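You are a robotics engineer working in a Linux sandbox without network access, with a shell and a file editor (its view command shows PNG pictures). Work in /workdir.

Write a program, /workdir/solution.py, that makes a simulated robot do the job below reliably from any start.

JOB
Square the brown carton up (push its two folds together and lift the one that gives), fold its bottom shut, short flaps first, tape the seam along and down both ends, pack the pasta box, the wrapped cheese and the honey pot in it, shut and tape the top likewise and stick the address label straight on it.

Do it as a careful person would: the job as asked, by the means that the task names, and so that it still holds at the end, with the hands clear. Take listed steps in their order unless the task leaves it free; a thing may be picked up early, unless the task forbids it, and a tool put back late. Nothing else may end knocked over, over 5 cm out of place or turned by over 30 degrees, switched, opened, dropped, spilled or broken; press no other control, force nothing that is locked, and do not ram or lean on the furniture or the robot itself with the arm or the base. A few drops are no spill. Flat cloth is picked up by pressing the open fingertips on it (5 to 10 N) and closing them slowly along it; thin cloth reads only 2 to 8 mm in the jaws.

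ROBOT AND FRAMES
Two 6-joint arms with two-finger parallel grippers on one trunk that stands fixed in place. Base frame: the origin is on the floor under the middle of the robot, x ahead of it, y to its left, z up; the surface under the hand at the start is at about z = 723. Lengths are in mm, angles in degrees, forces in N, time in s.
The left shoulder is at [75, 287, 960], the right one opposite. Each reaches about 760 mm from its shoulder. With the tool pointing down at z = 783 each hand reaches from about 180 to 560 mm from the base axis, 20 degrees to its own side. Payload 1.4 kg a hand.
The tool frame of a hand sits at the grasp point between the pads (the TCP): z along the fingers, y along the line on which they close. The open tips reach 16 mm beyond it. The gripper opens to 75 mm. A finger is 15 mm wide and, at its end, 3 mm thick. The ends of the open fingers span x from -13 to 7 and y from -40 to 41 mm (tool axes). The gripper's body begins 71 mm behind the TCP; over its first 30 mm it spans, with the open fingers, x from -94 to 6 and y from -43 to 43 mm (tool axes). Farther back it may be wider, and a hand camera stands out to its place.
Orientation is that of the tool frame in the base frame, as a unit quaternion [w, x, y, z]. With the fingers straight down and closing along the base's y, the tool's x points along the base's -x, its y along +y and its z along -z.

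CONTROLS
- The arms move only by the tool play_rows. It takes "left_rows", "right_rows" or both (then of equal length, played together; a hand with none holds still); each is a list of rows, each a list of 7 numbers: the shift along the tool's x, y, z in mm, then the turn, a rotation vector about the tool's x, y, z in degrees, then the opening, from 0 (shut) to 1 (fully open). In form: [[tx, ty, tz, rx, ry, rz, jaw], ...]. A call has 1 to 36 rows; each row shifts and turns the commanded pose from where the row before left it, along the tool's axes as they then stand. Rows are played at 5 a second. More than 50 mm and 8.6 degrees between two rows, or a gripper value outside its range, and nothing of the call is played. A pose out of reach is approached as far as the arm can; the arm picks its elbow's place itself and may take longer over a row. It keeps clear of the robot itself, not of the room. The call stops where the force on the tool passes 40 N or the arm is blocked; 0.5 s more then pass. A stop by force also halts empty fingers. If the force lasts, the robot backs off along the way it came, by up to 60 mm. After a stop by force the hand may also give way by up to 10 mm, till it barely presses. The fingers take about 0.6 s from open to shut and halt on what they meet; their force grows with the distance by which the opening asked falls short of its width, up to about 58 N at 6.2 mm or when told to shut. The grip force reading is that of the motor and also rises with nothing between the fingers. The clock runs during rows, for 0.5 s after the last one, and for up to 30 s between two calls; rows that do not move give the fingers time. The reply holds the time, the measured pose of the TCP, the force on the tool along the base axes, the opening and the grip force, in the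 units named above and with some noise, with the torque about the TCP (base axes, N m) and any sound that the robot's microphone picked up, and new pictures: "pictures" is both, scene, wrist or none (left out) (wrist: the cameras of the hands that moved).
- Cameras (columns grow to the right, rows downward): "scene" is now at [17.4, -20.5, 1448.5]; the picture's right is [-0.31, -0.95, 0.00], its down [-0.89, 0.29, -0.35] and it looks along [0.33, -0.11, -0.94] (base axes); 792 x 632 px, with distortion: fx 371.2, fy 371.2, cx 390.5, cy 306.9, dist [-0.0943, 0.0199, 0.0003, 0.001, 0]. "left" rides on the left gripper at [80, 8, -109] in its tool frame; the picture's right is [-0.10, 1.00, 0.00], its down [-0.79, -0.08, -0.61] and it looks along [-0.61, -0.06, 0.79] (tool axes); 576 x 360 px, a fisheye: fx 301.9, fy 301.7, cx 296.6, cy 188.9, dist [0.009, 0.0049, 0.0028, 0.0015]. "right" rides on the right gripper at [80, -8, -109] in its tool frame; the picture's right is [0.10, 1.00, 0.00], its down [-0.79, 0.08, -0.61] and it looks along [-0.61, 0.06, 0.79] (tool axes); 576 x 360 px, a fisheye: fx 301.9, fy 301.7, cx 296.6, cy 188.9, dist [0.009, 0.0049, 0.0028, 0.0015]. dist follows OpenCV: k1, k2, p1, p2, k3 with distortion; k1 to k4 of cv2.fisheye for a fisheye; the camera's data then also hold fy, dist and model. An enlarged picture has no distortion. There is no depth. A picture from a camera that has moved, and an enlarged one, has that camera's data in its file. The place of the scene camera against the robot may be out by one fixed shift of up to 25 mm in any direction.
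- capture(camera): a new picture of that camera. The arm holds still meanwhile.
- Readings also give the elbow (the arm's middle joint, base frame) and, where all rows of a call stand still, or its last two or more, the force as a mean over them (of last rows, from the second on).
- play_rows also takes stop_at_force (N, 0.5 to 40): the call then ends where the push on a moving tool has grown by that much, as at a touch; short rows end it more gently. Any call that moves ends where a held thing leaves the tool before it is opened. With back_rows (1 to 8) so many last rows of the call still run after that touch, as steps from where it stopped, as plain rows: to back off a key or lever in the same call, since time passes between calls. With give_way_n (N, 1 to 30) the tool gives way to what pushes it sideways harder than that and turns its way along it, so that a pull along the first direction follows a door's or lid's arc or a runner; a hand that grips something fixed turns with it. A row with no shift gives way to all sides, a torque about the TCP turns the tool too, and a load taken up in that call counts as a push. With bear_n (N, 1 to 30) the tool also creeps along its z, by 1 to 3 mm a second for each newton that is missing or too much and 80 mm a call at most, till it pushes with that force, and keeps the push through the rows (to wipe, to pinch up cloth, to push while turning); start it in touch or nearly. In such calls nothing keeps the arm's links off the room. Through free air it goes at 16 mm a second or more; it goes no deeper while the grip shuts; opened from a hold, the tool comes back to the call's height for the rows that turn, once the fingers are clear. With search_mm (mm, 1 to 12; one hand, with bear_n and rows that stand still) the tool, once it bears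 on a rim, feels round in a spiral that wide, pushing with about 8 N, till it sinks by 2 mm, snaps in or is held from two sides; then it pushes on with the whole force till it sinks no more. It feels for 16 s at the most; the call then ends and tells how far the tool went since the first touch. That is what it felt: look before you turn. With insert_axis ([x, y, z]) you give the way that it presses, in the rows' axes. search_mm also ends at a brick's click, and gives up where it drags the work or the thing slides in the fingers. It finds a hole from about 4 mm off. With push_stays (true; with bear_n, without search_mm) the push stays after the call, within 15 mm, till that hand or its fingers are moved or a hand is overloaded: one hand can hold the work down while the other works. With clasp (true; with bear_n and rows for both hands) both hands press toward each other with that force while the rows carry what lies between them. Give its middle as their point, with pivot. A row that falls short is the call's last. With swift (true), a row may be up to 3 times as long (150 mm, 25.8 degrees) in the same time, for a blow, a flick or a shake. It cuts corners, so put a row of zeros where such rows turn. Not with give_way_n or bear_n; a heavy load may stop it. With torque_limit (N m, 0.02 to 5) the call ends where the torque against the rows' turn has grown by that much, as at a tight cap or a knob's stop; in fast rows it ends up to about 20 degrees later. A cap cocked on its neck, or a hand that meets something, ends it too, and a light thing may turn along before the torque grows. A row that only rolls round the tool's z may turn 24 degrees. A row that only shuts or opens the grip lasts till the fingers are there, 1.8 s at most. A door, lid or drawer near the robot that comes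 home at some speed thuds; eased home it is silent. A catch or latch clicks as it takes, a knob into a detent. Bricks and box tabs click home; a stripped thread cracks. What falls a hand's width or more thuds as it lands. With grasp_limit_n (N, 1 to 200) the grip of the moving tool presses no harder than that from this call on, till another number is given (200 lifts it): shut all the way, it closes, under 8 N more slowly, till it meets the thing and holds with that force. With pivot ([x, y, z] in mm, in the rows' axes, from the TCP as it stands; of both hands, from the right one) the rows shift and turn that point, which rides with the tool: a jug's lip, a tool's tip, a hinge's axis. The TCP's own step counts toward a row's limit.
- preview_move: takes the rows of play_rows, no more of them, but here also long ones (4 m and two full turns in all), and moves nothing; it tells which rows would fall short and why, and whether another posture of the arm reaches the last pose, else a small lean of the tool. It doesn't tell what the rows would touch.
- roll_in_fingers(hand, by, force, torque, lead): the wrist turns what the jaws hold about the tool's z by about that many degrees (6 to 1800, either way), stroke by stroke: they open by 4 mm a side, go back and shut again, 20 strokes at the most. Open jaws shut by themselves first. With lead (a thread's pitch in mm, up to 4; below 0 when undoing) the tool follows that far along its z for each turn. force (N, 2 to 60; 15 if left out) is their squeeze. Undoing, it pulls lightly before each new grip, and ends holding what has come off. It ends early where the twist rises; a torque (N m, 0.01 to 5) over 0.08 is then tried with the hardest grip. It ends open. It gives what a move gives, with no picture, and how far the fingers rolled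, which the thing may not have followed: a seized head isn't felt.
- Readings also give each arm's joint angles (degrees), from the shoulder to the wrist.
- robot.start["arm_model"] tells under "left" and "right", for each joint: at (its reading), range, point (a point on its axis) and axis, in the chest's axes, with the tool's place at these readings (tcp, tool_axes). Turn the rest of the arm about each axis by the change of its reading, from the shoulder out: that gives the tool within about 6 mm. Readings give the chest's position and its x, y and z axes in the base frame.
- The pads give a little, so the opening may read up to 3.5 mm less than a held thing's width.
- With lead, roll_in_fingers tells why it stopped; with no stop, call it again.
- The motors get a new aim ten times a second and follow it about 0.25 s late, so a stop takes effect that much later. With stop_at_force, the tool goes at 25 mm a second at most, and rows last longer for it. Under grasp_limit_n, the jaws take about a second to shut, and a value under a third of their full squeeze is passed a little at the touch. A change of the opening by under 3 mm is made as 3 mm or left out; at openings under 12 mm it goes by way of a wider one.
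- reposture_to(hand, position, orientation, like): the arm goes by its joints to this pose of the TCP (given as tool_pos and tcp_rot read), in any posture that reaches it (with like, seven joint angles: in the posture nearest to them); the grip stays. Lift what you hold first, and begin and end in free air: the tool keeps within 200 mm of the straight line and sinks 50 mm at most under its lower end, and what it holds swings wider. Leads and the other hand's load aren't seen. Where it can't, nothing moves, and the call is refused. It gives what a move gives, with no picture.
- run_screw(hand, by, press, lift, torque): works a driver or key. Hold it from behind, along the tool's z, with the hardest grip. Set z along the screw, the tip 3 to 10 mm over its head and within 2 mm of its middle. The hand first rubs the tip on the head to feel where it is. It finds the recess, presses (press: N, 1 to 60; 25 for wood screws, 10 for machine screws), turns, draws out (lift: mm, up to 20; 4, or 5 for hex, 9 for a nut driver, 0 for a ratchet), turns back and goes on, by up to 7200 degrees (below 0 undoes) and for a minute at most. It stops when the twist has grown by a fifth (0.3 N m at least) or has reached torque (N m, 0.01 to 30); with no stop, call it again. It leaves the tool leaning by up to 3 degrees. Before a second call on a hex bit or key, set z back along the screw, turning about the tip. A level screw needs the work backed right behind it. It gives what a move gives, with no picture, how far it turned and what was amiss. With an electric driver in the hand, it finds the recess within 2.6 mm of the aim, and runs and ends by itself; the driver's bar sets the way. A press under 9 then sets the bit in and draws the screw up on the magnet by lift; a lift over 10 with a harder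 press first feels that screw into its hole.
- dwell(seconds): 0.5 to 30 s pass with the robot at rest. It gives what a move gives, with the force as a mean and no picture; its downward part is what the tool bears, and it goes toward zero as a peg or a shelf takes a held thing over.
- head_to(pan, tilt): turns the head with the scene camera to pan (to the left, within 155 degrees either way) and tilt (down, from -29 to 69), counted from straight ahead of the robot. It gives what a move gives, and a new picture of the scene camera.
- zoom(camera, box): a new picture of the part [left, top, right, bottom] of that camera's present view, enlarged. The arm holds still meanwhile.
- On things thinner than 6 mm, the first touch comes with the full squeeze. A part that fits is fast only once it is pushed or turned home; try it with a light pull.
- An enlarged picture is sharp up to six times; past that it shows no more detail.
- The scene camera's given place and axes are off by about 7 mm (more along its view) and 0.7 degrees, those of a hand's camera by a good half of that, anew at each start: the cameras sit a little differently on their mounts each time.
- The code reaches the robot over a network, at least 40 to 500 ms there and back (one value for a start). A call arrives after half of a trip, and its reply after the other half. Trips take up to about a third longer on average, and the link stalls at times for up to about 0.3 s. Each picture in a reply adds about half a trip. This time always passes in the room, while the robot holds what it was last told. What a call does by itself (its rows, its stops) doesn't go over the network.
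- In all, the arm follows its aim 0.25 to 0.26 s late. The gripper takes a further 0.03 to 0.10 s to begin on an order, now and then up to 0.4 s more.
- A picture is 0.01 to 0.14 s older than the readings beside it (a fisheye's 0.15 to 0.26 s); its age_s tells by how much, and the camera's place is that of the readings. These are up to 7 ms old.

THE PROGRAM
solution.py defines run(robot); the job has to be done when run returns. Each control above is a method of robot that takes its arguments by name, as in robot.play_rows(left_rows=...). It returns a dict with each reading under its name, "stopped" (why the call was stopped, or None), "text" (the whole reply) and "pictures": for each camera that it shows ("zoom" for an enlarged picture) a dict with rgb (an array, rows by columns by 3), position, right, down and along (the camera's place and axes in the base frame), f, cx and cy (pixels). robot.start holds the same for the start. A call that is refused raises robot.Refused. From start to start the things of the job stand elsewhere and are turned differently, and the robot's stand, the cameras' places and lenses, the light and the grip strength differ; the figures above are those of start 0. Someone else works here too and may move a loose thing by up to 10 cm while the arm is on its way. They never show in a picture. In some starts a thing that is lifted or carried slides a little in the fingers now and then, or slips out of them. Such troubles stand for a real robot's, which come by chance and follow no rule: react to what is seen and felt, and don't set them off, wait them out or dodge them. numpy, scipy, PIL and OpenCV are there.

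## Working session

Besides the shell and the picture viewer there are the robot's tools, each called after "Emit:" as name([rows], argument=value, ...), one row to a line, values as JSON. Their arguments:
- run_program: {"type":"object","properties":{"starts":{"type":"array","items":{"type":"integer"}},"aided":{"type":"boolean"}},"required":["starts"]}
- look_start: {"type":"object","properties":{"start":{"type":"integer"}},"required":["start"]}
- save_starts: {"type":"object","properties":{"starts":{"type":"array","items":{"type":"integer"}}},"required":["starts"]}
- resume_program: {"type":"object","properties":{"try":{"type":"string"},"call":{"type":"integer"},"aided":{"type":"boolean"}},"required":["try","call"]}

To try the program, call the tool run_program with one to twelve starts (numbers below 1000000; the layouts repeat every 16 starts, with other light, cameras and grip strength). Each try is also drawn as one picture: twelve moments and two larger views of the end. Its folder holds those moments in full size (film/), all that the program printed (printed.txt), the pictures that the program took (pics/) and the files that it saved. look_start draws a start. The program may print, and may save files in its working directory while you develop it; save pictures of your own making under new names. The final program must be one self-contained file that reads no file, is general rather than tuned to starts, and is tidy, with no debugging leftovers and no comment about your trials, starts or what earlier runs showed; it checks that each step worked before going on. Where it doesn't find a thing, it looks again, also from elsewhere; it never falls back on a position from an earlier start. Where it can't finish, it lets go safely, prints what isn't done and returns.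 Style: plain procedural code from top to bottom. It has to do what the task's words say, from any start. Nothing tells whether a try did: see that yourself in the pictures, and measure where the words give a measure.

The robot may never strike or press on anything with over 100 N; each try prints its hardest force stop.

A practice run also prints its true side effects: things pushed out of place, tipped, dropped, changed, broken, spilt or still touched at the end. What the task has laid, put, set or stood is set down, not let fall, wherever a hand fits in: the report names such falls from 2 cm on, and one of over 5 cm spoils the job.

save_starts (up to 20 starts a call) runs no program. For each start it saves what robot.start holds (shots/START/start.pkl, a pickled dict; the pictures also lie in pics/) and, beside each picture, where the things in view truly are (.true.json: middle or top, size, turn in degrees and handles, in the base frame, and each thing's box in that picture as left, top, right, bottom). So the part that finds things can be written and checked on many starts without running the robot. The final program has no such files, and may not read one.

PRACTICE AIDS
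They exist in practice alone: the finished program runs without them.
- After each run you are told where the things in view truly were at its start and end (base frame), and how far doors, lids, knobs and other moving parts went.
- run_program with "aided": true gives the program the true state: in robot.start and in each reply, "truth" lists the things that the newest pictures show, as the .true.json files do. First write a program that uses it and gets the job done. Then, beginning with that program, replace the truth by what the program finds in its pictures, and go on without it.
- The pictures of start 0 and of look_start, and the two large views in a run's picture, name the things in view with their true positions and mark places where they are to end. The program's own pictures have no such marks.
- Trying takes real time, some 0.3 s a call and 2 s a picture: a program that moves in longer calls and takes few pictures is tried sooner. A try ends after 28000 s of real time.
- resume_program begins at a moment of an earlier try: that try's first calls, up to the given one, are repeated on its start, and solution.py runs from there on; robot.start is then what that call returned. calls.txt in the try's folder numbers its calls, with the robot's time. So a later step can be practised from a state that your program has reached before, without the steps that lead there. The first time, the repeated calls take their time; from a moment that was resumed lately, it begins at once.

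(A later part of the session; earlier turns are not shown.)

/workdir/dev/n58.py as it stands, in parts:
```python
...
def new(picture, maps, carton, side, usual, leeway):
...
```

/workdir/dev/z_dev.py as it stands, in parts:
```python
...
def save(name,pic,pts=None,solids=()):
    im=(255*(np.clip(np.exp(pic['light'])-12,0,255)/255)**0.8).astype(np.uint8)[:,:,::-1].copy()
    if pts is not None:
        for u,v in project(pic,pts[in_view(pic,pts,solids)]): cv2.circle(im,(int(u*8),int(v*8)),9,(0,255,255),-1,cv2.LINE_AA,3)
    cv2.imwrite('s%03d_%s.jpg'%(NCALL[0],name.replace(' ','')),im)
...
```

```bash
cd /workdir && for d in runs/10[124]_start*; do echo "$(basename $d): $(grep inhand $d/log.txt | awk '{printf "%s/%s ", $2, $4}')"; done | cut -c1-230; grep inhand runs/104_start49/log.txt runs/104_start32/log.txt runs/104_start44/log.txt runs/102_start12/log.txt | cut -c1-150 | head -60
```

```text
101_start1: 
101_start10: 1.8/21.8 2.0/21.8 2.3/21.8 1.0/21.8 1.5/21.8 1.5/21.8 1.8/21.8 1.8/21.8 
101_start11: 
101_start2: 
101_start4: 2.5/21.9 2.3/21.9 2.8/21.9 1.8/21.9 2.8/21.9 2.8/21.9 2.8/21.9 1.8/21.9 
101_start6: 2.8/21.6 2.8/21.6 1.5/21.6 1.8/21.6 
101_start7: 3.0/21.8 3.3/21.8 2.5/21.8 1.8/21.8 
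101_start8: 2.3/21.8 1.3/21.8 2.5/21.8 2.5/21.8 2.5/21.8 1.0/21.8 2.3/21.8 1.8/21.8 
102_start0: 
102_start12: 1.0/21.8 0.8/21.8 2.5/21.8 2.3/21.8 0.8/21.8 9.5/21.3 7.3/21.3 -9.0/21.3 
102_start13: 2.5/21.9 2.3/21.9 1.5/21.9 1.3/21.9 
102_start14: 2.5/21.8 2.5/21.8 2.8/21.8 2.3/21.8 2.3/21.8 2.3/21.8 2.0/21.8 1.8/21.8 
102_start15: 2.3/21.8 2.5/21.8 6.5/21.8 7.0/21.8 2.0/21.8 2.3/21.8 2.5/21.8 2.0/21.8 
102_start17: 2.5/21.8 1.3/21.8 2.3/21.8 2.5/21.8 2.3/21.8 2.3/21.8 3.3/21.8 3.3/21.8 
102_start2: 2.0/21.8 2.3/21.8 7.0/21.8 6.8/21.8 2.3/21.8 1.3/21.8 5.5/21.8 5.0/21.8 
102_start23: 3.3/21.7 3.8/21.7 3.3/21.7 3.3/21.7 2.8/21.7 3.0/21.7 2.8/21.7 1.5/21.7 
102_start27: 2.5/21.8 1.8/21.8 1.8/21.8 9.3/21.8 2.8/21.8 2.3/21.8 9.8/21.8 2.5/21.8 2.0/21.8 9.8/21.8 2.8/21.8 2.0/21.8 10.0/21.8 3.0/21.8 2.3/21.8 9.5/21.8 3.0/21.8 2.3/21.8 9.8/21.8 2.5/21.8 4.8/21.8 11.3/21.8 2.8/21.8 2.8/21.8
102_start3: 2.8/21.8 2.8/21.8 6.3/21.8 6.0/21.8 3.3/21.8 3.3/21.8 2.8/21.8 1.5/21.8 
102_start5: 2.0/21.8 2.0/21.8 1.0/21.8 0.8/21.8 2.0/21.8 2.0/21.8 1.5/21.8 1.8/21.8 1.8/21.8 2.0/21.8 2.0/21.8 
102_start9: 2.0/21.8 1.8/21.8 4.0/21.8 3.5/21.8 1.5/21.8 2.3/21.8 0.8/21.8 3.3/21.8 
104_start32: 1.0/21.8 -6.0/21.4 36.0/21.4 0.8/21.8 1.0/21.8 2.0/21.8 1.8/21.8 1.0/21.8 0.5/21.8 0.5/21.8 1.5/21.8 1.8/21.8 0.8/21.8 1.0/21.8 2.3/21.8 2.3/21.8 0.8/21.8 1.0/21.8 4.3/21.8 4.0/21.8 0.8/21.8 1.0/21.8 3.8/21.8 2.8/21.8
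104_start34: 2.0/21.8 1.8/21.8 2.5/21.8 2.0/21.8 2.0/21.8 2.0/21.8 4.5/21.8 5.0/21.8 
104_start36: 2.0/21.8 3.5/21.8 2.5/21.8 2.8/21.8 2.8/21.8 3.3/21.8 2.3/21.8 2.3/21.8 
104_start38: 1.5/21.7 1.5/21.7 2.3/21.7 2.3/21.7 
104_start39: 1.8/21.8 2.0/21.8 2.5/21.8 3.0/21.8 2.0/21.8 2.0/21.8 3.0/21.8 2.3/21.8 
104_start40: 1.0/21.8 1.3/21.8 2.0/21.8 2.0/21.8 1.0/21.8 0.8/21.8 1.8/21.8 1.0/21.8 
104_start42: 1.5/22.0 2.5/22.0 2.8/22.0 2.5/22.0 1.8/22.0 2.3/22.0 2.8/22.0 2.8/22.0 
104_start43: 1.0/21.8 1.0/21.8 1.5/21.8 1.8/21.8 1.0/21.8 0.8/21.8 1.0/21.8 0.5/21.8 1.0/21.8 1.3/21.8 2.0/21.8 1.8/21.9 
104_start44: 0.5/22.0 27.5/21.2 0.8/22.0 0.3/22.0 1.5/22.0 1.5/22.0 0.5/22.0 1.0/22.0 2.0/22.0 2.0/22.0 
104_start45: 1.5/21.8 1.5/21.8 1.8/21.8 1.8/21.8 1.3/21.8 1.3/21.8 2.0/21.8 1.5/21.8 
104_start47: 2.8/21.8 2.5/21.8 2.5/21.8 2.0/21.8 1.8/21.8 2.5/21.8 4.8/21.8 4.8/21.8 
104_start49: 18.8/21.7 2.5/21.7 2.0/21.7 2.5/21.7 1.0/21.7 -1.2/21.7 19.3/21.7 2.8/21.7 2.8/21.7 2.3/21.7 0.3/21.7 -2.2/21.7 19.8/21.7 2.8/21.7 3.0/21.7 1.8/21.7 -0.2/21.7 -2.5/21.7 1.8/21.7 2.0/21.7 2.5/21.7 2.5/21.7 19.3/21.7 2.
runs/104_start49/log.txt:  inhand 18.8 0.30 21.7 ('true', ([ 39. ,   3. , -26.9]), ([-81.2,  16.3,  47.3]))
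runs/104_start49/log.txt:  inhand 2.5 0.31 21.7 ('true', ([ 39.6,   2.8, -25.3]), ([-81.5,  16. ,  47.6]))
runs/104_start49/log.txt:  inhand 2.0 0.48 21.7 ('true', ([ 29.3,  -3.3, -12. ]), ([-81.9,  13.5,  46.1]))
runs/104_start49/log.txt:  inhand 2.5 0.53 21.7 ('true', ([ 34.8,  -3.7, -12.5]), ([-82.5,  15.6,  45.2]))
runs/104_start49/log.txt:  inhand 1.0 0.43 21.7 ('true', ([ 33.3,  -3.6, -11.2]), ([-83.1,  16.2,  42.9]))
runs/104_start49/log.txt:  inhand -1.2 0.27 21.7 ('true', ([33.2, -4.2, -8.7]), ([-84.8,  15.4,  40.9]))
runs/104_start49/log.txt:  inhand 19.3 0.31 21.7 ('true', ([ 37.4,   3.7, -25.9]), ([-80.5,  16.5,  46.4]))
runs/104_start49/log.txt:  inhand 2.8 0.32 21.7 ('true', ([ 38.8,   2.8, -25.2]), ([-80.8,  15.7,  48.1]))
runs/104_start49/log.txt:  inhand 2.8 0.55 21.7 ('true', ([ 34.1,  -2.9, -13.5]), ([-81.6,  13.8,  46.1]))
runs/104_start49/log.txt:  inhand 2.3 0.50 21.7 ('true', ([ 34.2,  -3.9, -12.1]), ([-82.6,  15.3,  44.3]))
runs/104_start49/log.txt:  inhand 0.3 0.37 21.7 ('true', ([33.7, -4. , -9.8]), ([-84.9,  15.6,  41.3]))
runs/104_start49/log.txt:  inhand -2.2 0.23 21.7 ('true', ([34. , -3.4, -8.2]), ([-86.3,  14.4,  38.3]))
runs/104_start49/log.txt:  inhand 19.8 0.34 21.7 ('true', ([ 37.8,   1.7, -26.2]), ([-80.7,  17.2,  46.2]))
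runs/104_start49/log.txt:  inhand 2.8 0.29 21.7 ('true', ([ 38.5,   1.9, -24.6]), ([-80.7,  17.5,  46.8]))
runs/104_start49/log.txt:  inhand 3.0 0.56 21.7 ('true', ([ 35.3,  -3.3, -13.9]), ([-82. ,  15.2,  46.4]))
runs/104_start49/log.txt:  inhand 1.8 0.48 21.7 ('true', ([ 34.7,  -3.2, -11.6]), ([-82.8,  15.2,  43.4]))
runs/104_start49/log.txt:  inhand -0.2 0.36 21.7 ('true', ([33.9, -4.1, -9.6]), ([-84.4,  16.7,  40.7]))
runs/104_start49/log.txt:  inhand -2.5 0.21 21.7 ('true', ([35.1, -4. , -8.2]), ([-86.6,  14.5,  38. ]))
runs/104_start49/log.txt:  inhand 1.8 0.31 21.7 ('true', ([ 37.6,   2.8, -26.8]), ([-81.6,  17.1,  46.7]))
runs/104_start49/log.txt:  inhand 2.0 0.33 21.7 ('true', ([ 38.3,   2.8, -26.1]), ([-81.8,  15.9,  47.1]))
runs/104_start49/log.txt:  inhand 2.5 0.45 21.7 ('true', ([ 35.9,  -3.4, -14.5]), ([-81.4,  15.3,  44.9]))
runs/104_start49/log.txt:  inhand 2.5 0.51 21.7 ('true', ([ 40.1,   1. , -20.9]), ([-80.9,  17.2,  45.9]))
runs/104_start49/log.txt:  inhand 19.3 0.30 21.7 ('true', ([ 38.1,   3.5, -26. ]), ([-80.9,  17.1,  47.4]))
runs/104_start49/log.txt:  inhand 2.5 0.30 21.7 ('true', ([ 39. ,   2.2, -24.7]), ([-81.3,  17. ,  47.6]))
runs/104_start49/log.txt:  inhand 2.5 0.46 21.7 ('true', ([ 34.8,  -3.9, -13. ]), ([-81.9,  14.1,  46.1]))
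runs/104_start49/log.txt:  inhand 1.8 0.43 21.7 ('true', ([ 33.1,  -3.9, -13.6]), ([-82.9,  15.7,  43.9]))
runs/104_start49/log.txt:  inhand 0.3 0.29 21.7 ('true', ([ 31. ,  -3.7, -10.7]), ([-83.5,  15.6,  41.4]))
runs/104_start49/log.txt:  inhand -3.0 0.16 21.7 ('true', ([30.5, -4.6, -5.8]), ([-85.4,  15.3,  38.6]))
runs/104_start49/log.txt:  inhand 19.5 0.31 21.7 ('true', ([ 39.9,   2.9, -26.4]), ([-81.1,  16.8,  47.6]))
runs/104_start49/log.txt:  inhand 2.8 0.29 21.7 ('true', ([ 40.2,   2.6, -24.8]), ([-80.4,  16.2,  47.1]))
runs/104_start49/log.txt:  inhand 2.5 0.48 21.7 ('true', ([ 36.3,  -3.6, -13.4]), ([-81.7,  14.6,  46.3]))
runs/104_start49/log.txt:  inhand 1.5 0.39 21.7 ('true', ([ 33.7,  -3.6, -13.9]), ([-82.4,  15.8,  43.7]))
runs/104_start49/log.txt:  inhand -0.5 0.28 21.7 ('true', ([ 33.6,  -4.1, -10.5]), ([-84.9,  15.5,  41.1]))
runs/104_start49/log.txt:  inhand -4.7 0.14 21.7 ('true', ([33. , -4.4, -5.8]), ([-86.5,  14.4,  36.4]))
runs/104_start49/log.txt:  inhand 20.0 0.30 21.7 ('true', ([ 37.7,   1.9, -23.9]), ([-80.5,  17.7,  46.3]))
runs/104_start49/log.txt:  inhand 3.0 0.28 21.7 ('true', ([ 38.8,   2.1, -22.8]), ([-81.2,  17.4,  47.1]))
runs/104_start49/log.txt:  inhand 2.8 0.48 21.7 ('true', ([ 34.6,  -4.9, -11.2]), ([-81.4,  16.2,  46.1]))
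runs/104_start49/log.txt:  inhand 1.5 0.38 21.7 ('true', ([ 31.4,  -3.4, -11.6]), ([-83.7,  15.2,  44. ]))
runs/104_start49/log.txt:  inhand -1.5 0.23 21.7 ('true', ([31.3, -3.6, -8.1]), ([-85.4,  15.2,  39.3]))
runs/104_start49/log.txt:  inhand -6.0 0.09 21.7 ('true', ([30.7, -4.1, -2.5]), ([-87.7,  15.2,  32.8]))
runs/104_start49/log.txt:  inhand 1.5 0.33 21.7 ('true', ([ 37.8,   2.7, -26.9]), ([-81.4,  16.8,  47.2]))
runs/104_start49/log.txt:  inhand 2.0 0.35 21.7 ('true', ([ 38.6,   2. , -26. ]), ([-81.3,  16.6,  47.8]))
runs/104_start49/log.txt:  inhand 2.3 0.50 21.7 ('true', ([ 36.5,  -4.6, -14.4]), ([-81.5,  15.5,  45.3]))
runs/104_start49/log.txt:  inhand 2.5 0.24 21.7 ('true', ([ 41.2,   0.9, -21.1]), ([-82.2,  17.8,  46.1]))
runs/104_start32/log.txt:  inhand 1.0 0.59 21.8 ('true', ([ 37.7,   1.2, -24.5]), ([-80.4,  17.5,  47. ]))
runs/104_start32/log.txt:  inhand -6.0 0.15 21.4 ('true', ([ 44.3,   0.6, -34. ]), ([-38.4,  17.6,  85.5]))
runs/104_start32/log.txt:  inhand 36.0 0.39 21.4 ('true', ([50.8,  0.9, -7.4]), ([-66.8,  10.7,  67.1]))
runs/104_start32/log.txt:  inhand 0.8 0.63 21.8 ('true', ([ 37.3,   0.4, -25.3]), ([-81.2,  17.5,  47.2]))
runs/104_start32/log.txt:  inhand 1.0 0.57 21.8 ('true', ([ 37. ,  -0.1, -25.1]), ([-81.2,  17.2,  47.7]))
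runs/104_start32/log.txt:  inhand 2.0 0.37 21.8 ('true', ([ 34.9,  -0.6, -14.8]), ([-82.7,  13.6,  45.7]))
runs/104_start32/log.txt:  inhand 1.8 0.52 21.8 ('true', ([ 38.4,   4.5, -21.8]), ([-81.7,  17.1,  46.5]))
runs/104_start32/log.txt:  inhand 1.0 0.57 21.8 ('true', ([ 38.2,   2.3, -25.7]), ([-81.3,  16.4,  47. ]))
runs/104_start32/log.txt:  inhand 0.5 0.56 21.8 ('true', ([ 38.1,   1.8, -25.5]), ([-81.2,  17.1,  47. ]))
runs/104_start32/log.txt:  inhand 0.5 0.53 21.8 ('true', ([ 37.3,   0.9, -25.2]), ([-80.2,  16.6,  47.5]))
runs/104_start32/log.txt:  inhand 1.5 0.33 21.8 ('true', ([ 34.7,  -2.4, -15.2]), ([-82. ,  14.7,  45.6]))
runs/104_start32/log.txt:  inhand 1.8 0.56 21.8 ('true', ([ 39.7,   3.5, -23. ]), ([-80.9,  16.7,  46.4]))
runs/104_start32/log.txt:  inhand 0.8 0.49 21.8 ('true', ([ 37.5,   1.8, -24.8]), ([-80.9,  17.8,  45.9]))
runs/104_start32/log.txt:  inhand 1.0 0.47 21.8 ('true', ([ 38.3,   0.3, -24.3]), ([-81.3,  17.5,  45.8]))
runs/104_start32/log.txt:  inhand 2.3 0.38 21.8 ('true', ([ 37.9,   1.4, -19.9]), ([-83.2,  15.3,  44.7]))
runs/104_start32/log.txt:  inhand 2.3 0.50 21.8 ('true', ([ 40.6,   3.2, -21.6]), ([-81.7,  17.4,  45.2]))
```

```bash
cd /workdir && grep -n "TEXT\|RETRY\|REFUSED\|  down\|saw tape" runs/104_start32/log.txt | cut -c1-220 | head -50; cat src/a_geometry.py | sed -n 60,186p
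```

```text
11:  saw tape gu 1 [ 271. -439.] 0 err [ 6. -2.] 0 0.84 0.72 118
63:RETRY fold_bottom 183 the short flaps do not stay down
94:RETRY fold_bottom 243 the short flaps do not stay down
125:RETRY fold_bottom 302 the short flaps do not stay down
156:RETRY fold_bottom 362 the short flaps do not stay down
199:  saw tape gu 1 [ 271. -439.] 0 err [ 6. -2.] 0 0.84 0.72 118
200:  saw tape gu 0 [ 268. -440.] 1 err [ 3. -3.] 1 0.64 0.75 77
202:  TEXT 456 right hand out of reach, approached as far as the arm can: row 3 (row 3: the arm would meet the robot's body; short by 9.0 mm and 0.0 degrees)
209:RETRY tape_seam 475 the tape gun has slid too far in the fingers
212:  TEXT 486 right hand out of reach, approached as far as the arm can: row 1 (row 1: the arm would meet the robot's body; short by 5.0 mm and 1.0 degrees)
213:  TEXT 487 right hand out of reach, approached as far as the arm can: row 1 (row 1: the arm would meet the robot's body; short by 8.0 mm and 2.0 degrees)
214:  TEXT 488 right hand out of reach, approached as far as the arm can: row 1 (row 1: the arm would meet the robot's body; short by 8.0 mm and 2.0 degrees)
215:  TEXT 489 right hand out of reach, approached as far as the arm can: row 1 (row 1: the arm would meet the robot's body; short by 8.0 mm and 2.0 degrees)
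216:  TEXT 490 right hand out of reach, approached as far as the arm can: row 1 (row 1: the arm would meet the robot's body; short by 14.0 mm and 3.0 degrees)
217:  TEXT 491 right hand out of reach, approached as far as the arm can: row 1 (row 1: the arm would meet the robot's body; short by 14.0 mm and 3.0 degrees)
218:  TEXT 492 right hand out of reach, approached as far as the arm can: row 1 (row 1: the arm would meet the robot's body; short by 13.0 mm and 3.0 degrees)
219:  TEXT 493 right hand out of reach, approached as far as the arm can: row 1 (row 1: the arm would meet the robot's body; short by 11.0 mm and 3.0 degrees)
220:  TEXT 494 right hand out of reach, approached as far as the arm can: row 1 (row 1: the arm would meet the robot's body; short by 14.0 mm and 3.0 degrees)
221:  TEXT 495 right hand out of reach, approached as far as the arm can: row 1 (row 1: the arm would meet the robot's body; short by 17.0 mm and 3.0 degrees)
222:  TEXT 496 right hand out of reach, approached as far as the arm can: row 1 (row 1: the arm would meet the robot's body; short by 21.0 mm and 3.0 degrees)
225:  saw tape gu 3 [ 453. -334.] 0 err [165. 161.] 34 0.24 0.25 118
226:RETRY tape_seam 508 the tape gun is not to be seen
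229:  TEXT 520 right hand out of reach, approached as far as the arm can: row 1 (row 1: the arm would meet the robot's body; short by 15.0 mm and 4.0 degrees)
230:  TEXT 521 right hand out of reach, approached as far as the arm can: row 1 (row 1: the arm would meet the robot's body; short by 12.0 mm and 2.0 degrees)
231:  TEXT 522 right hand out of reach, approached as far as the arm can: row 1 (row 1: the arm would meet the robot's body; short by 12.0 mm and 2.0 degrees)
232:  down [-1.  1.  3.] [-3.  0.  1.]
233:  TEXT 523 right hand out of reach, approached as far as the arm can: row 1 (row 1: the arm would meet the robot's body; short by 12.0 mm and 2.0 degrees)
234:  TEXT 524 right hand out of reach, approached as far as the arm can: row 1 (row 1: the arm would meet the robot's body; short by 14.0 mm and 3.0 degrees)
235:  TEXT 525 right hand out of reach, approached as far as the arm can: row 1 (row 1: the arm would meet the robot's body; short by 15.0 mm and 3.0 degrees)
236:  TEXT 526 right hand out of reach, approached as far as the arm can: row 1 (row 1: the arm would meet the robot's body; short by 15.0 mm and 3.0 degrees)
237:  TEXT 527 right hand out of reach, approached as far as the arm can: row 1 (row 1: the arm would meet the robot's body; short by 10.0 mm and 3.0 degrees)
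238:  TEXT 528 right hand out of reach, approached as far as the arm can: row 1 (row 1: the arm would meet the robot's body; short by 18.0 mm and 3.0 degrees)
239:  TEXT 529 right hand out of reach, approached as far as the arm can: row 1 (row 1: the arm would meet the robot's body; short by 28.0 mm and 3.0 degrees)
242:  saw tape gu 1 [ 256. -443.] 0 err [ 6. -2.] 1 0.85 0.72 118
243:  saw tape gu 0 [ 253. -444.] 0 err [ 3. -3.] 1 0.62 0.75 80
280:  TEXT 624 heard: snap
282:  down [1. 1. 0.] [-2. -0.  3.]
289:  down #652 [ 9. -6.  3.] [-0.  5.  6.] | [514. -20. 850.] yaw -27 wall 90 B 104 102 91 91 T 0 1 0 1
304:  down [-1.  0.  3.]
330:  TEXT 755 the left forearm leant on something, up to 28 N
331:  down [ 1.  0. -1.]
333:  TEXT 758 stopped in row 6 (left hand): the held thing left the tool; the commanded pose is now the measured one
334:RETRY pack 759 the left hand has lost its hold
344:  down [-1. -0. -0.]
350:  down [-0.  0.  0.]
364:  down [-1.  1. -1.]
405:  saw tape gu 1 [ 273. -438.] 0 err [ 6. -2.] 1 0.86 0.81 118
406:  saw tape gu 0 [ 272. -439.] 0 err [ 5. -3.] 1 0.59 0.75 80
409:  TEXT 924 stopped in row 7 (right hand): the held thing left the tool; the commanded pose is now the measured one
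410:RETRY tape_seam 925 the right hand has lost its hold
    return cv2.Rodrigues(np.radians(vector))[0]


def turn_of(matrix):
    """The rotation vector of a rotation matrix."""
    return np.degrees(Rotation.from_matrix(matrix).as_rotvec())


def frame(z, y):
    """Axes with the given z, and with y as near as it can be to the given one."""
    z = unit(z)
    y = unit(y - z * (z @ y))
    return np.column_stack([np.cross(y, z), y, z])


def pointing(hand, pitch=0, roll=0, spin=0, yaw=0):
    """Tool axes: from straight down, pitched ahead, rolled to the middle and spun about the fingers."""
    s = SIDE[hand]
    return turn(Z * yaw) @ turn(-X * s * roll) @ turn(-Y * pitch) @ frame(-Z, Y) @ turn(-Z * s * spin)


def block(low, high):
    """An upright solid between two corners. A solid is its middle, its axes and its half sizes."""
    low, high = vec(*low), vec(*high)
    return (low + high) / 2, np.eye(3), (high - low) / 2


def gap_to_solids(balls, solids):
    middle, axes, half = (np.array(part) for part in zip(*solids))
    beyond = np.abs((balls[None, :, :3] - middle[:, None]) @ axes) - half[:, None]
    return (norm(np.maximum(beyond, 0)) + np.minimum(beyond.max(2), 0) - balls[:, 3]).min()


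def gap_to_balls(a, b):
    return (norm(a[:, None, :3] - b[None, :, :3]) - a[:, None, 3] - b[None, :, 3]).min()


def carried(balls, place, axes):
    """Balls (x, y, z, radius) that are given in a frame of their own, set at its place."""
    return np.column_stack([place + balls[:, :3] @ axes.T, balls[:, 3]])


# ---------------------------------------------------------------- the arms

LOWEST = vec(-148, -88, 2, -88, 2, -118)
HIGHEST = vec(173, 118, 175, 88, 178, 118)
STIFFNESS = vec(300, 200, 210, 12.5, 12.9, 9.7)  # N m per radian
ROOT = {hand: vec(60, 300 * s, 960) for hand, s in SIDE.items()}
SHOULDER, UPPER_ARM, FOREARM, WRIST, BEND = 20.0, 264.0, 252.2, 74.0, 13.76
WRIST_TO_TCP = vec(44, 0, 166.6)
TCP, TIP = vec(0, 0, 0), vec(-1, 0, 16)
JAW_SPAN = 75.0
HEAD = block((-120, -110, 0), (110, 110, 1550))
OWN_BODY = [block((-200, -445, 0), (160, 445, 862))] + [block((0, y - 62, 0), (122, y + 62, 1010)) for y in (-300, 300)]


def chain(hand, q):
    """For joint angles q: the TCP, the tool's axes, a point on each joint's axis, and these axes."""
    s = SIDE[hand]
    out = vec(cos(q[0]), -s * sin(q[0]), 0)
    across = vec(-out[1], out[0], 0)
    pitch = q[1] + q[2] + q[3]
    upper, fore, last, fifth = (sin(a) * out + cos(a) * Z for a in (q[1], q[1] + q[2] - BEND, pitch, pitch - 90))
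    shoulder = ROOT[hand] + SHOULDER * out
    elbow = shoulder + UPPER_ARM * upper
    knuckle = elbow + FOREARM * fore
    wrist = knuckle + WRIST * last
    z = sin(q[4]) * last - s * cos(q[4]) * across
    side = sin(q[4]) * across + s * cos(q[4]) * last
    axes = np.column_stack([-fifth * cos(q[5]) - s * side * sin(q[5]), side * cos(q[5]) - s * fifth * sin(q[5]), z])
    points = np.array([ROOT[hand], shoulder, elbow, knuckle, wrist, wrist])
    return wrist + axes @ WRIST_TO_TCP, axes, points, np.array([-s * Z, across, across, across, s * fifth, -s * z])


def joints_for(hand, place, axes):
    """The joint angles, elbow up, for a pose of the TCP."""
    s = SIDE[hand]
    wrist = place - axes @ WRIST_TO_TCP - ROOT[hand]
    bearing = heading(wrist)
    out = vec(cos(bearing), sin(bearing), 0)
    z = axes[:, 2]
    pitch = wrapped(heading((z[2], z @ out)) - 135) + 135
    fifth = sin(pitch) * Z - cos(pitch) * out
    ahead, up = norm(wrist[:2]) - SHOULDER - WRIST * sin(pitch), wrist[2] - WRIST * cos(pitch)
    stretch = (ahead ** 2 + up ** 2 - UPPER_ARM ** 2 - FOREARM ** 2) / (2 * UPPER_ARM * FOREARM)
    elbow = np.degrees(np.arccos(np.clip(stretch, -1, 1)))
    shoulder = heading((up, ahead)) - heading((UPPER_ARM + FOREARM * cos(elbow), FOREARM * sin(elbow)))
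    swing = np.degrees(np.arcsin(np.clip(z[1] * out[0] - z[0] * out[1], -1, 1)))
    spin = heading((-fifth @ axes[:, 0], fifth @ axes[:, 1]))
    return vec(-s * bearing, shoulder, elbow + BEND, pitch - shoulder - elbow - BEND, 90 + s * swing, -s * spin)


def levers(hand, q, at):
    """How far the tool's point `at` goes for a radian of each joint."""
    place, axes, points, joint_axes = chain(hand, q)
    return np.cross(joint_axes, place + axes @ at - points)


def spare(hand, q):
    """About how many degrees are left to the joints' limits, to full stretch and to the robot's own body."""
    place, axes, points, _ = chain(hand, q)
    balls = np.vstack([carried(hand_balls(hand, 40), place, axes), np.column_stack([points[3:5], (45, 36)])])
    ahead = (points[4] - points[0]) @ unit(points[1] - points[0])
    return min((q - LOWEST).min(), (HIGHEST - q).min(), q[2] - BEND - 12, q[1] + 45, ahead / 4 - 10, gap_to_solids(balls, OWN_BODY) / 2 - 2)


def hand_balls(hand, jaw):
    """Balls that fill the hand, in its own frame; the first three are its camera."""
    s = SIDE[hand]
    balls = [(85, 8 * s, -122, 22), (45, 4 * s, -128, 8), (10, 2 * s, -130, 8), (-44, 0, -135, 31), (-78, 0, -110, 18)]
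    balls += [(x, y, -86, 20) for x in (-76, -44, -12) for y in (-25, 25)]
    balls += [(x, y, -77, 8) for x in (-88, -58, -28, 0) for y in (-37, 37)]
    finger = ((-1, 1, 10, 6), (-4, 3, -4, 8), (-4, 6, -22, 10), (-22, 6, -28, 10), (-6, 10, -44, 13),
              (-36, 10, -46, 13), (-6, 13, -62, 14), (-42, 13, -64, 14), (-80, 13, -66, 14))
    return np.array(balls + [(x, k * (jaw / 2 + y), z, r) for x, y, z, r in finger for k in (-1, 1)], float)


def arm_balls(hand, q):
    """Balls that fill the arm's links."""
    _, _, points, axes = chain(hand, q)
    _, shoulder, elbow, knuckle, wrist, _ = points
    fifth = SIDE[hand] * axes[4]
    bulge = elbow + 60 * turn(axes[1] * (q[1] + q[2] - 90)) @ Z
    balls = [(*p, 42) for p in np.linspace(shoulder, elbow, 6)[1:]] + [(*p, 36) for p in np.linspace(bulge, knuckle, 7)]
    return np.array(balls + [(*knuckle, 45), (*(knuckle + wrist) / 2 + 35 * fifth, 38), (*wrist + 50 * fifth, 38), (*wrist, 36)])
```

```bash
cd /workdir && sed -n 318,346p runs/104_start32/log.txt | cut -c1-220; ls runs/104_start32 | grep -v "^s[0-9]\|^d[0-9]"; grep -n "" runs/104_start32/calls.txt | sed -n 750,760p | cut -c1-260; grep -l "leant on" runs/*/log.txt
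```

```text
  saw wrapped 0 [230. 197.] 33 err [ 0. -3.] -0 0.76 0.57 82
     shift [-4.5 -1.9  0. ]
  saw wrapped 1 [244. 177.] 28 err [ 4. -0.] -0 0.57 0.71 82
  grasp wrapped cheese 27.9 -5 -16 0.8
  nudge (3, 35) 3.2
  saw wrapped 0 [240. 174.] 28 err [-0. -3.] -0 0.73 0.53 82
     shift [-3.8 -2.9  0. ]
  saw wrapped 1 [252. 154.] 24 err [ 5. -1.] 1 0.49 0.80 82
  grasp wrapped cheese 24.0 -5 -8 1.2
  nudge (0, 35) 0.0
  saw wrapped 0 [248. 153.] 24 err [ 1. -2.] 1 0.68 0.50 82
     shift [-3.7 -0.9  0. ]
  TEXT 755 the left forearm leant on something, up to 28 N
  down [ 1.  0. -1.]
  grip #757 52.4 [-0. -0. -2.] 7.7 | [403. -20. 776.] yaw 10 wall 90 B 99 90 90 90 T 1 -1 -23 -27
  TEXT 758 stopped in row 6 (left hand): the held thing left the tool; the commanded pose is now the measured one
RETRY pack 759 the left hand has lost its hold
  fail #760 | [403. -20. 776.] yaw 10 wall 90 B 99 90 90 90 T 1 -1 -23 -27
Trouble while pack: the left hand has lost its hold.
  carton #766 [408. -22. 776.] yaw 9 sh -0 [ -2.  -1. -22. -31.] 0.78 0.78 c1.00 | [403. -20. 776.] yaw 10 wall 90 B 99 90 90 90 T 1 -1 -23 -27
  carton #767 [408. -22. 776.] yaw 10 sh -0 [ -2.  -1. -23. -30.] 0.78 0.78 c1.00 | [403. -20. 776.] yaw 10 wall 90 B 99 90 90 90 T 1 -1 -23 -27
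  inside wrapped cheese [-14.9 -12.7 -43. ] 0.7 0.44 0.02 82 ('true', ([-121.,  201.,  -36.]), 14, 0)
  saw wrapped 1 [254. 156.] 24 err [ 4. -1.] 0 0.53 0.74 82
  grasp wrapped cheese 24.3 -5 -8 2.8
  saw wrapped 0 [252. 155.] 24 err [ 2. -2.] 0 0.67 0.49 82
     shift [-2.8 -1.7  0. ]
  down [-1. -0. -0.]
  grip #779 0.0 [-0.  0. -1.] 0.1 | [403. -20. 776.] yaw 10 wall 90 B 99 90 90 90 T 1 -1 -23 -27
  saw wrapped 1 [334. 204.] 24 err [ 5. -3.] 0 0.56 0.61 82
calls.txt
film
film.png
log.txt
mark_calibrate.pkl
mark_fold_bottom.pkl
mark_fold_top.pkl
mark_pack.pkl
mark_square_up.pkl
mark_stand_up.pkl
mark_stick_label.pkl
mark_survey.pkl
mark_tape_bottom.pkl
mark_tape_top.pkl
mark_turn_over.pkl
pics
printed.txt
solution.py
750:750 1976.1 s zoom
751:751 1982.1 s play_rows
752:752 1982.2 s capture
753:753 1982.4 s capture
754:754 1984.2 s play_rows
755:755 1986.2 s play_rows
756:756 1989.8 s play_rows
757:757 1990.0 s capture
758:758 1993.0 s play_rows
759:759 1995.0 s dwell
760:760 1995.1 s capture
runs/013_start10/log.txt
runs/031_start10/log.txt
runs/104_start32/log.txt
```

```bash
cd /workdir && sed -n 305,318p runs/104_start32/log.txt | cut -c1-200; cat runs/104_start32/printed.txt | cut -c1-600 | head; ls runs/104_start32 | grep "^s7[3-9]"; ls runs/104_start32/pics | grep "^07[4-6]\|^7[4-6]"
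```

```text
  grip #699 51.3 [1. 0. 0.] 13.6 | [402. -21. 776.] yaw 10 wall 90 B 102 101 91 91 T 1 -1 -28 -28
  held lifted #702 in hand [ 6. -3. 22.] model [ 4.  0. 22.] tilt 0 [ 0. -1. -1.] 51.3 ('true', ([-23., 237.,  52.]), 83, 0)
  track 0.76 141 [-0.1 -0.   0. ] -0.0 | [407. -22. 776.] 9 [402. -21. 776.] yaw 10
  held aloft #707 in hand [ 6.  3. 23.] model [ 4.  0. 22.] tilt 26 [ 1.  1. -0.] 51.3 ('true', ([ 24., -19., 184.]), 2, 26)
  held over #712 in hand [ 7.  4. 24.] model [ 4.  0. 22.] tilt 11 [ 0.  1. -0.] 51.3 ('true', ([ 27., -26.,  58.]), -1, 11)
  held near #715 in hand [ 9.  4. 23.] model [ 4.  0. 22.] tilt 11 [-3.  3.  2.] 51.3 ('true', ([ 22., -23.,   4.]), -1, 11)
  low #719 [-4.  2. -1.] [ 0. -1.  9.] 51.3 ('true', ([ 21., -25., -12.]), -1, 11) | [402. -21. 776.] yaw 10 wall 90 B 99 90 90 90 T 1 -1 -28 -28
  carton #723 [408. -23. 776.] yaw 9 sh -0 [ -2.  -1. -27. -30.] 0.80 0.80 c1.00 | [402. -21. 776.] yaw 10 wall 90 B 99 91 90 90 T 1 -1 -28 -28
  inside pasta box [ 18.  -27.3 -43. ] 0.8 0.72 0.52 112 ('true', ([ 19., -28., -16.]), 1, 3)
  pushed #729 [ 4. -3.  1.] ('true', ([ 18., -54., -16.]), 0, 3) | [403. -20. 776.] yaw 10 wall 90 B 99 90 90 90 T 1 -1 -28 -27
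  saw wrapped 1 [235. 198.] 33 err [ 5. -2.] -0 0.60 0.74 82
  grasp wrapped cheese 32.6 -5 -24 0.5
  nudge (3, 35) 4.1
  saw wrapped 0 [230. 197.] 33 err [ 0. -3.] -0 0.76 0.57 82
s735_wrappedcheese.jpg
s743_wrappedcheese.jpg
s752_wrappedcheese.jpg
s761_fail.jpg
s766_carton.jpg
s767_carton.jpg
s769_in.jpg
s773_wrappedcheese.jpg
s786_wrappedcheese.jpg
s795_lifted.jpg
s799_aloft.jpg
074_zoom.json
074_zoom.png
075_zoom.json
075_zoom.png
076_zoom.json
076_zoom.png
741_scene.json
741_scene.png
743_left.json
743_left.png
744_scene.json
744_scene.png
747_zoom.json
747_zoom.png
748_left.json
748_left.png
749_scene.json
749_scene.png
753_left.json
753_left.png
754_scene.json
754_scene.png
756_left.json
756_left.png
757_scene.json
757_scene.png
761_scene.json
761_scene.png
765_zoom.json
765_zoom.png
766_zoom.json
766_zoom.png
767_zoom.json
767_zoom.png
```

```bash
cd /workdir && python3 - <<'E'
from PIL import Image
a=[Image.open('runs/104_start32/pics/'+n).convert('RGB') for n in ('754_scene.png','757_scene.png')]
im=Image.new('RGB',(1400,700))
for i,x in enumerate(a): im.paste(x.crop((100,250,450,600)).resize((700,700),Image.LANCZOS),(700*i,0))
im.save('pics/m.png')
E
```

```text
(no output)
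```

View /workdir/pics/m.png

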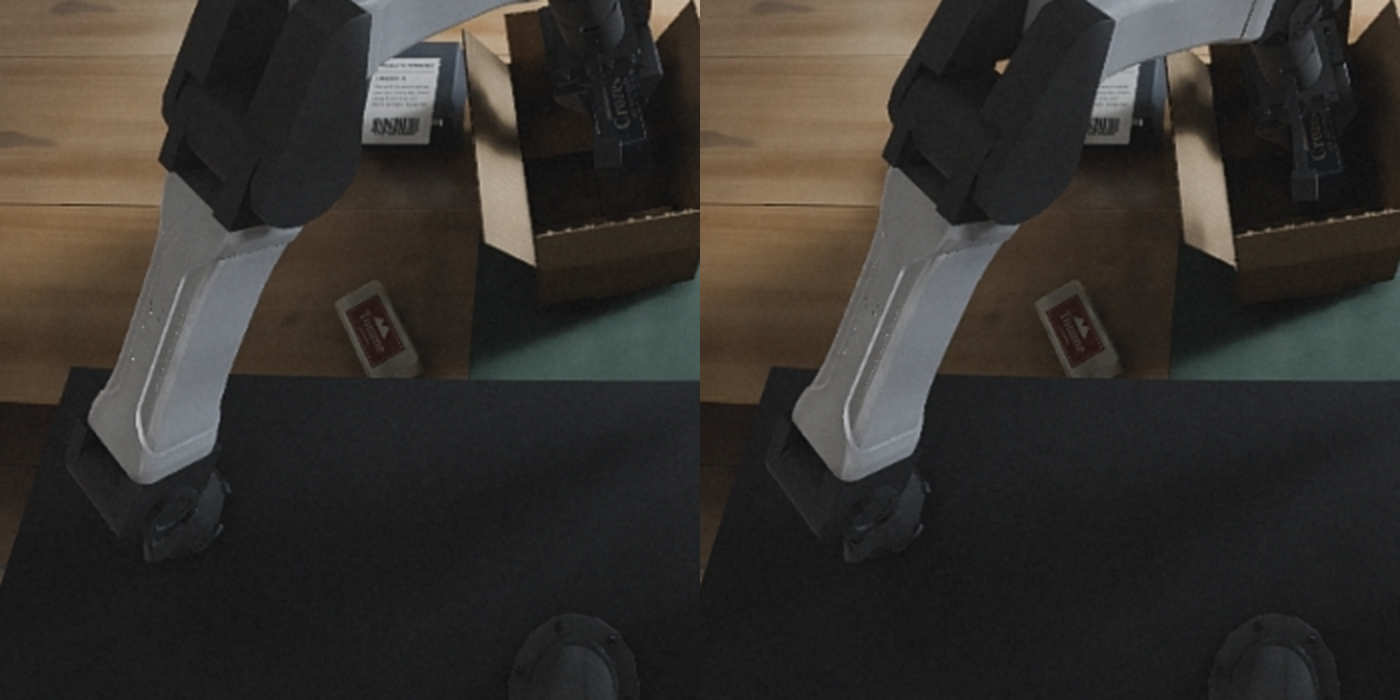

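```bash
cd /workdir && cat runs/104_start32/pics/757_scene.json | cut -c1-400; echo; ls runs/104_start32/pics | grep png | grep "^7[6-9]\|^8[0-2]" | tr '\n' ' '; grep -n "" runs/104_start32/calls.txt | sed -n 728,762p | awk '{printf "%s %s; ", $1, $4}'
```

```text
{"position": [40.5, -0.2, 1463.8], "right": [-0.0015, -1.0, 0.0], "down": [-0.848, 0.0013, -0.53], "along": [0.53, -0.0008, -0.848], "f": 363.5, "cx": 390.5, "cy": 306.9, "fy": 363.5, "dist": [-0.0943, 0.0199, 0.0003, 0.001, 0], "model": "radial", "age_s": 0.021}

761_scene.png 765_zoom.png 766_zoom.png 767_zoom.png 771_scene.png 774_zoom.png 775_zoom.png 777_left.png 778_scene.png 782_zoom.png 783_zoom.png 785_left.png 786_scene.png 791_zoom.png 792_zoom.png 794_left.png 795_scene.png 799_scene.png 802_scene.png 803_zoom.png 808_zoom.png 809_zoom.png 810_zoom.png 811_zoom.png 812_zoom.png 813_zoom.png 815_left.png 816_scene.png 821_scene.png 825_zoom.png 826_zoom.png 828_left.png 829_scene.png 728:728 play_rows; 729:729 capture; 730:730 play_rows; 731:731 play_rows; 732:732 zoom; 733:733 zoom; 734:734 play_rows; 735:735 capture; 736:736 capture; 737:737 play_rows; 738:738 play_rows; 739:739 play_rows; 740:740 zoom; 741:741 zoom; 742:742 play_rows; 743:743 capture; 744:744 capture; 745:745 play_rows; 746:746 play_rows; 747:747 play_rows; 748:748 play_rows; 749:749 zoom; 750:750 zoom; 751:751 play_rows; 752:752 capture; 753:753 capture; 754:754 play_rows; 755:755 play_rows; 756:756 play_rows; 757:757 capture; 758:758 play_rows; 759:759 dwell; 760:760 capture; 761:761 zoom; 762:762 play_rows; 
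```

```bash
cd /workdir && python3 - <<'E'
from PIL import Image
a=[Image.open('runs/104_start32/pics/'+n).convert('RGB') for n in ('795_scene.png','799_scene.png')]
im=Image.new('RGB',(1400,700))
for i,x in enumerate(a): im.paste(x.crop((100,200,500,600)).resize((700,700),Image.LANCZOS).point(lambda v:255*(v/255)**0.65),(700*i,0))
im.save('pics/m.png')
E
```

```text
(no output)
```

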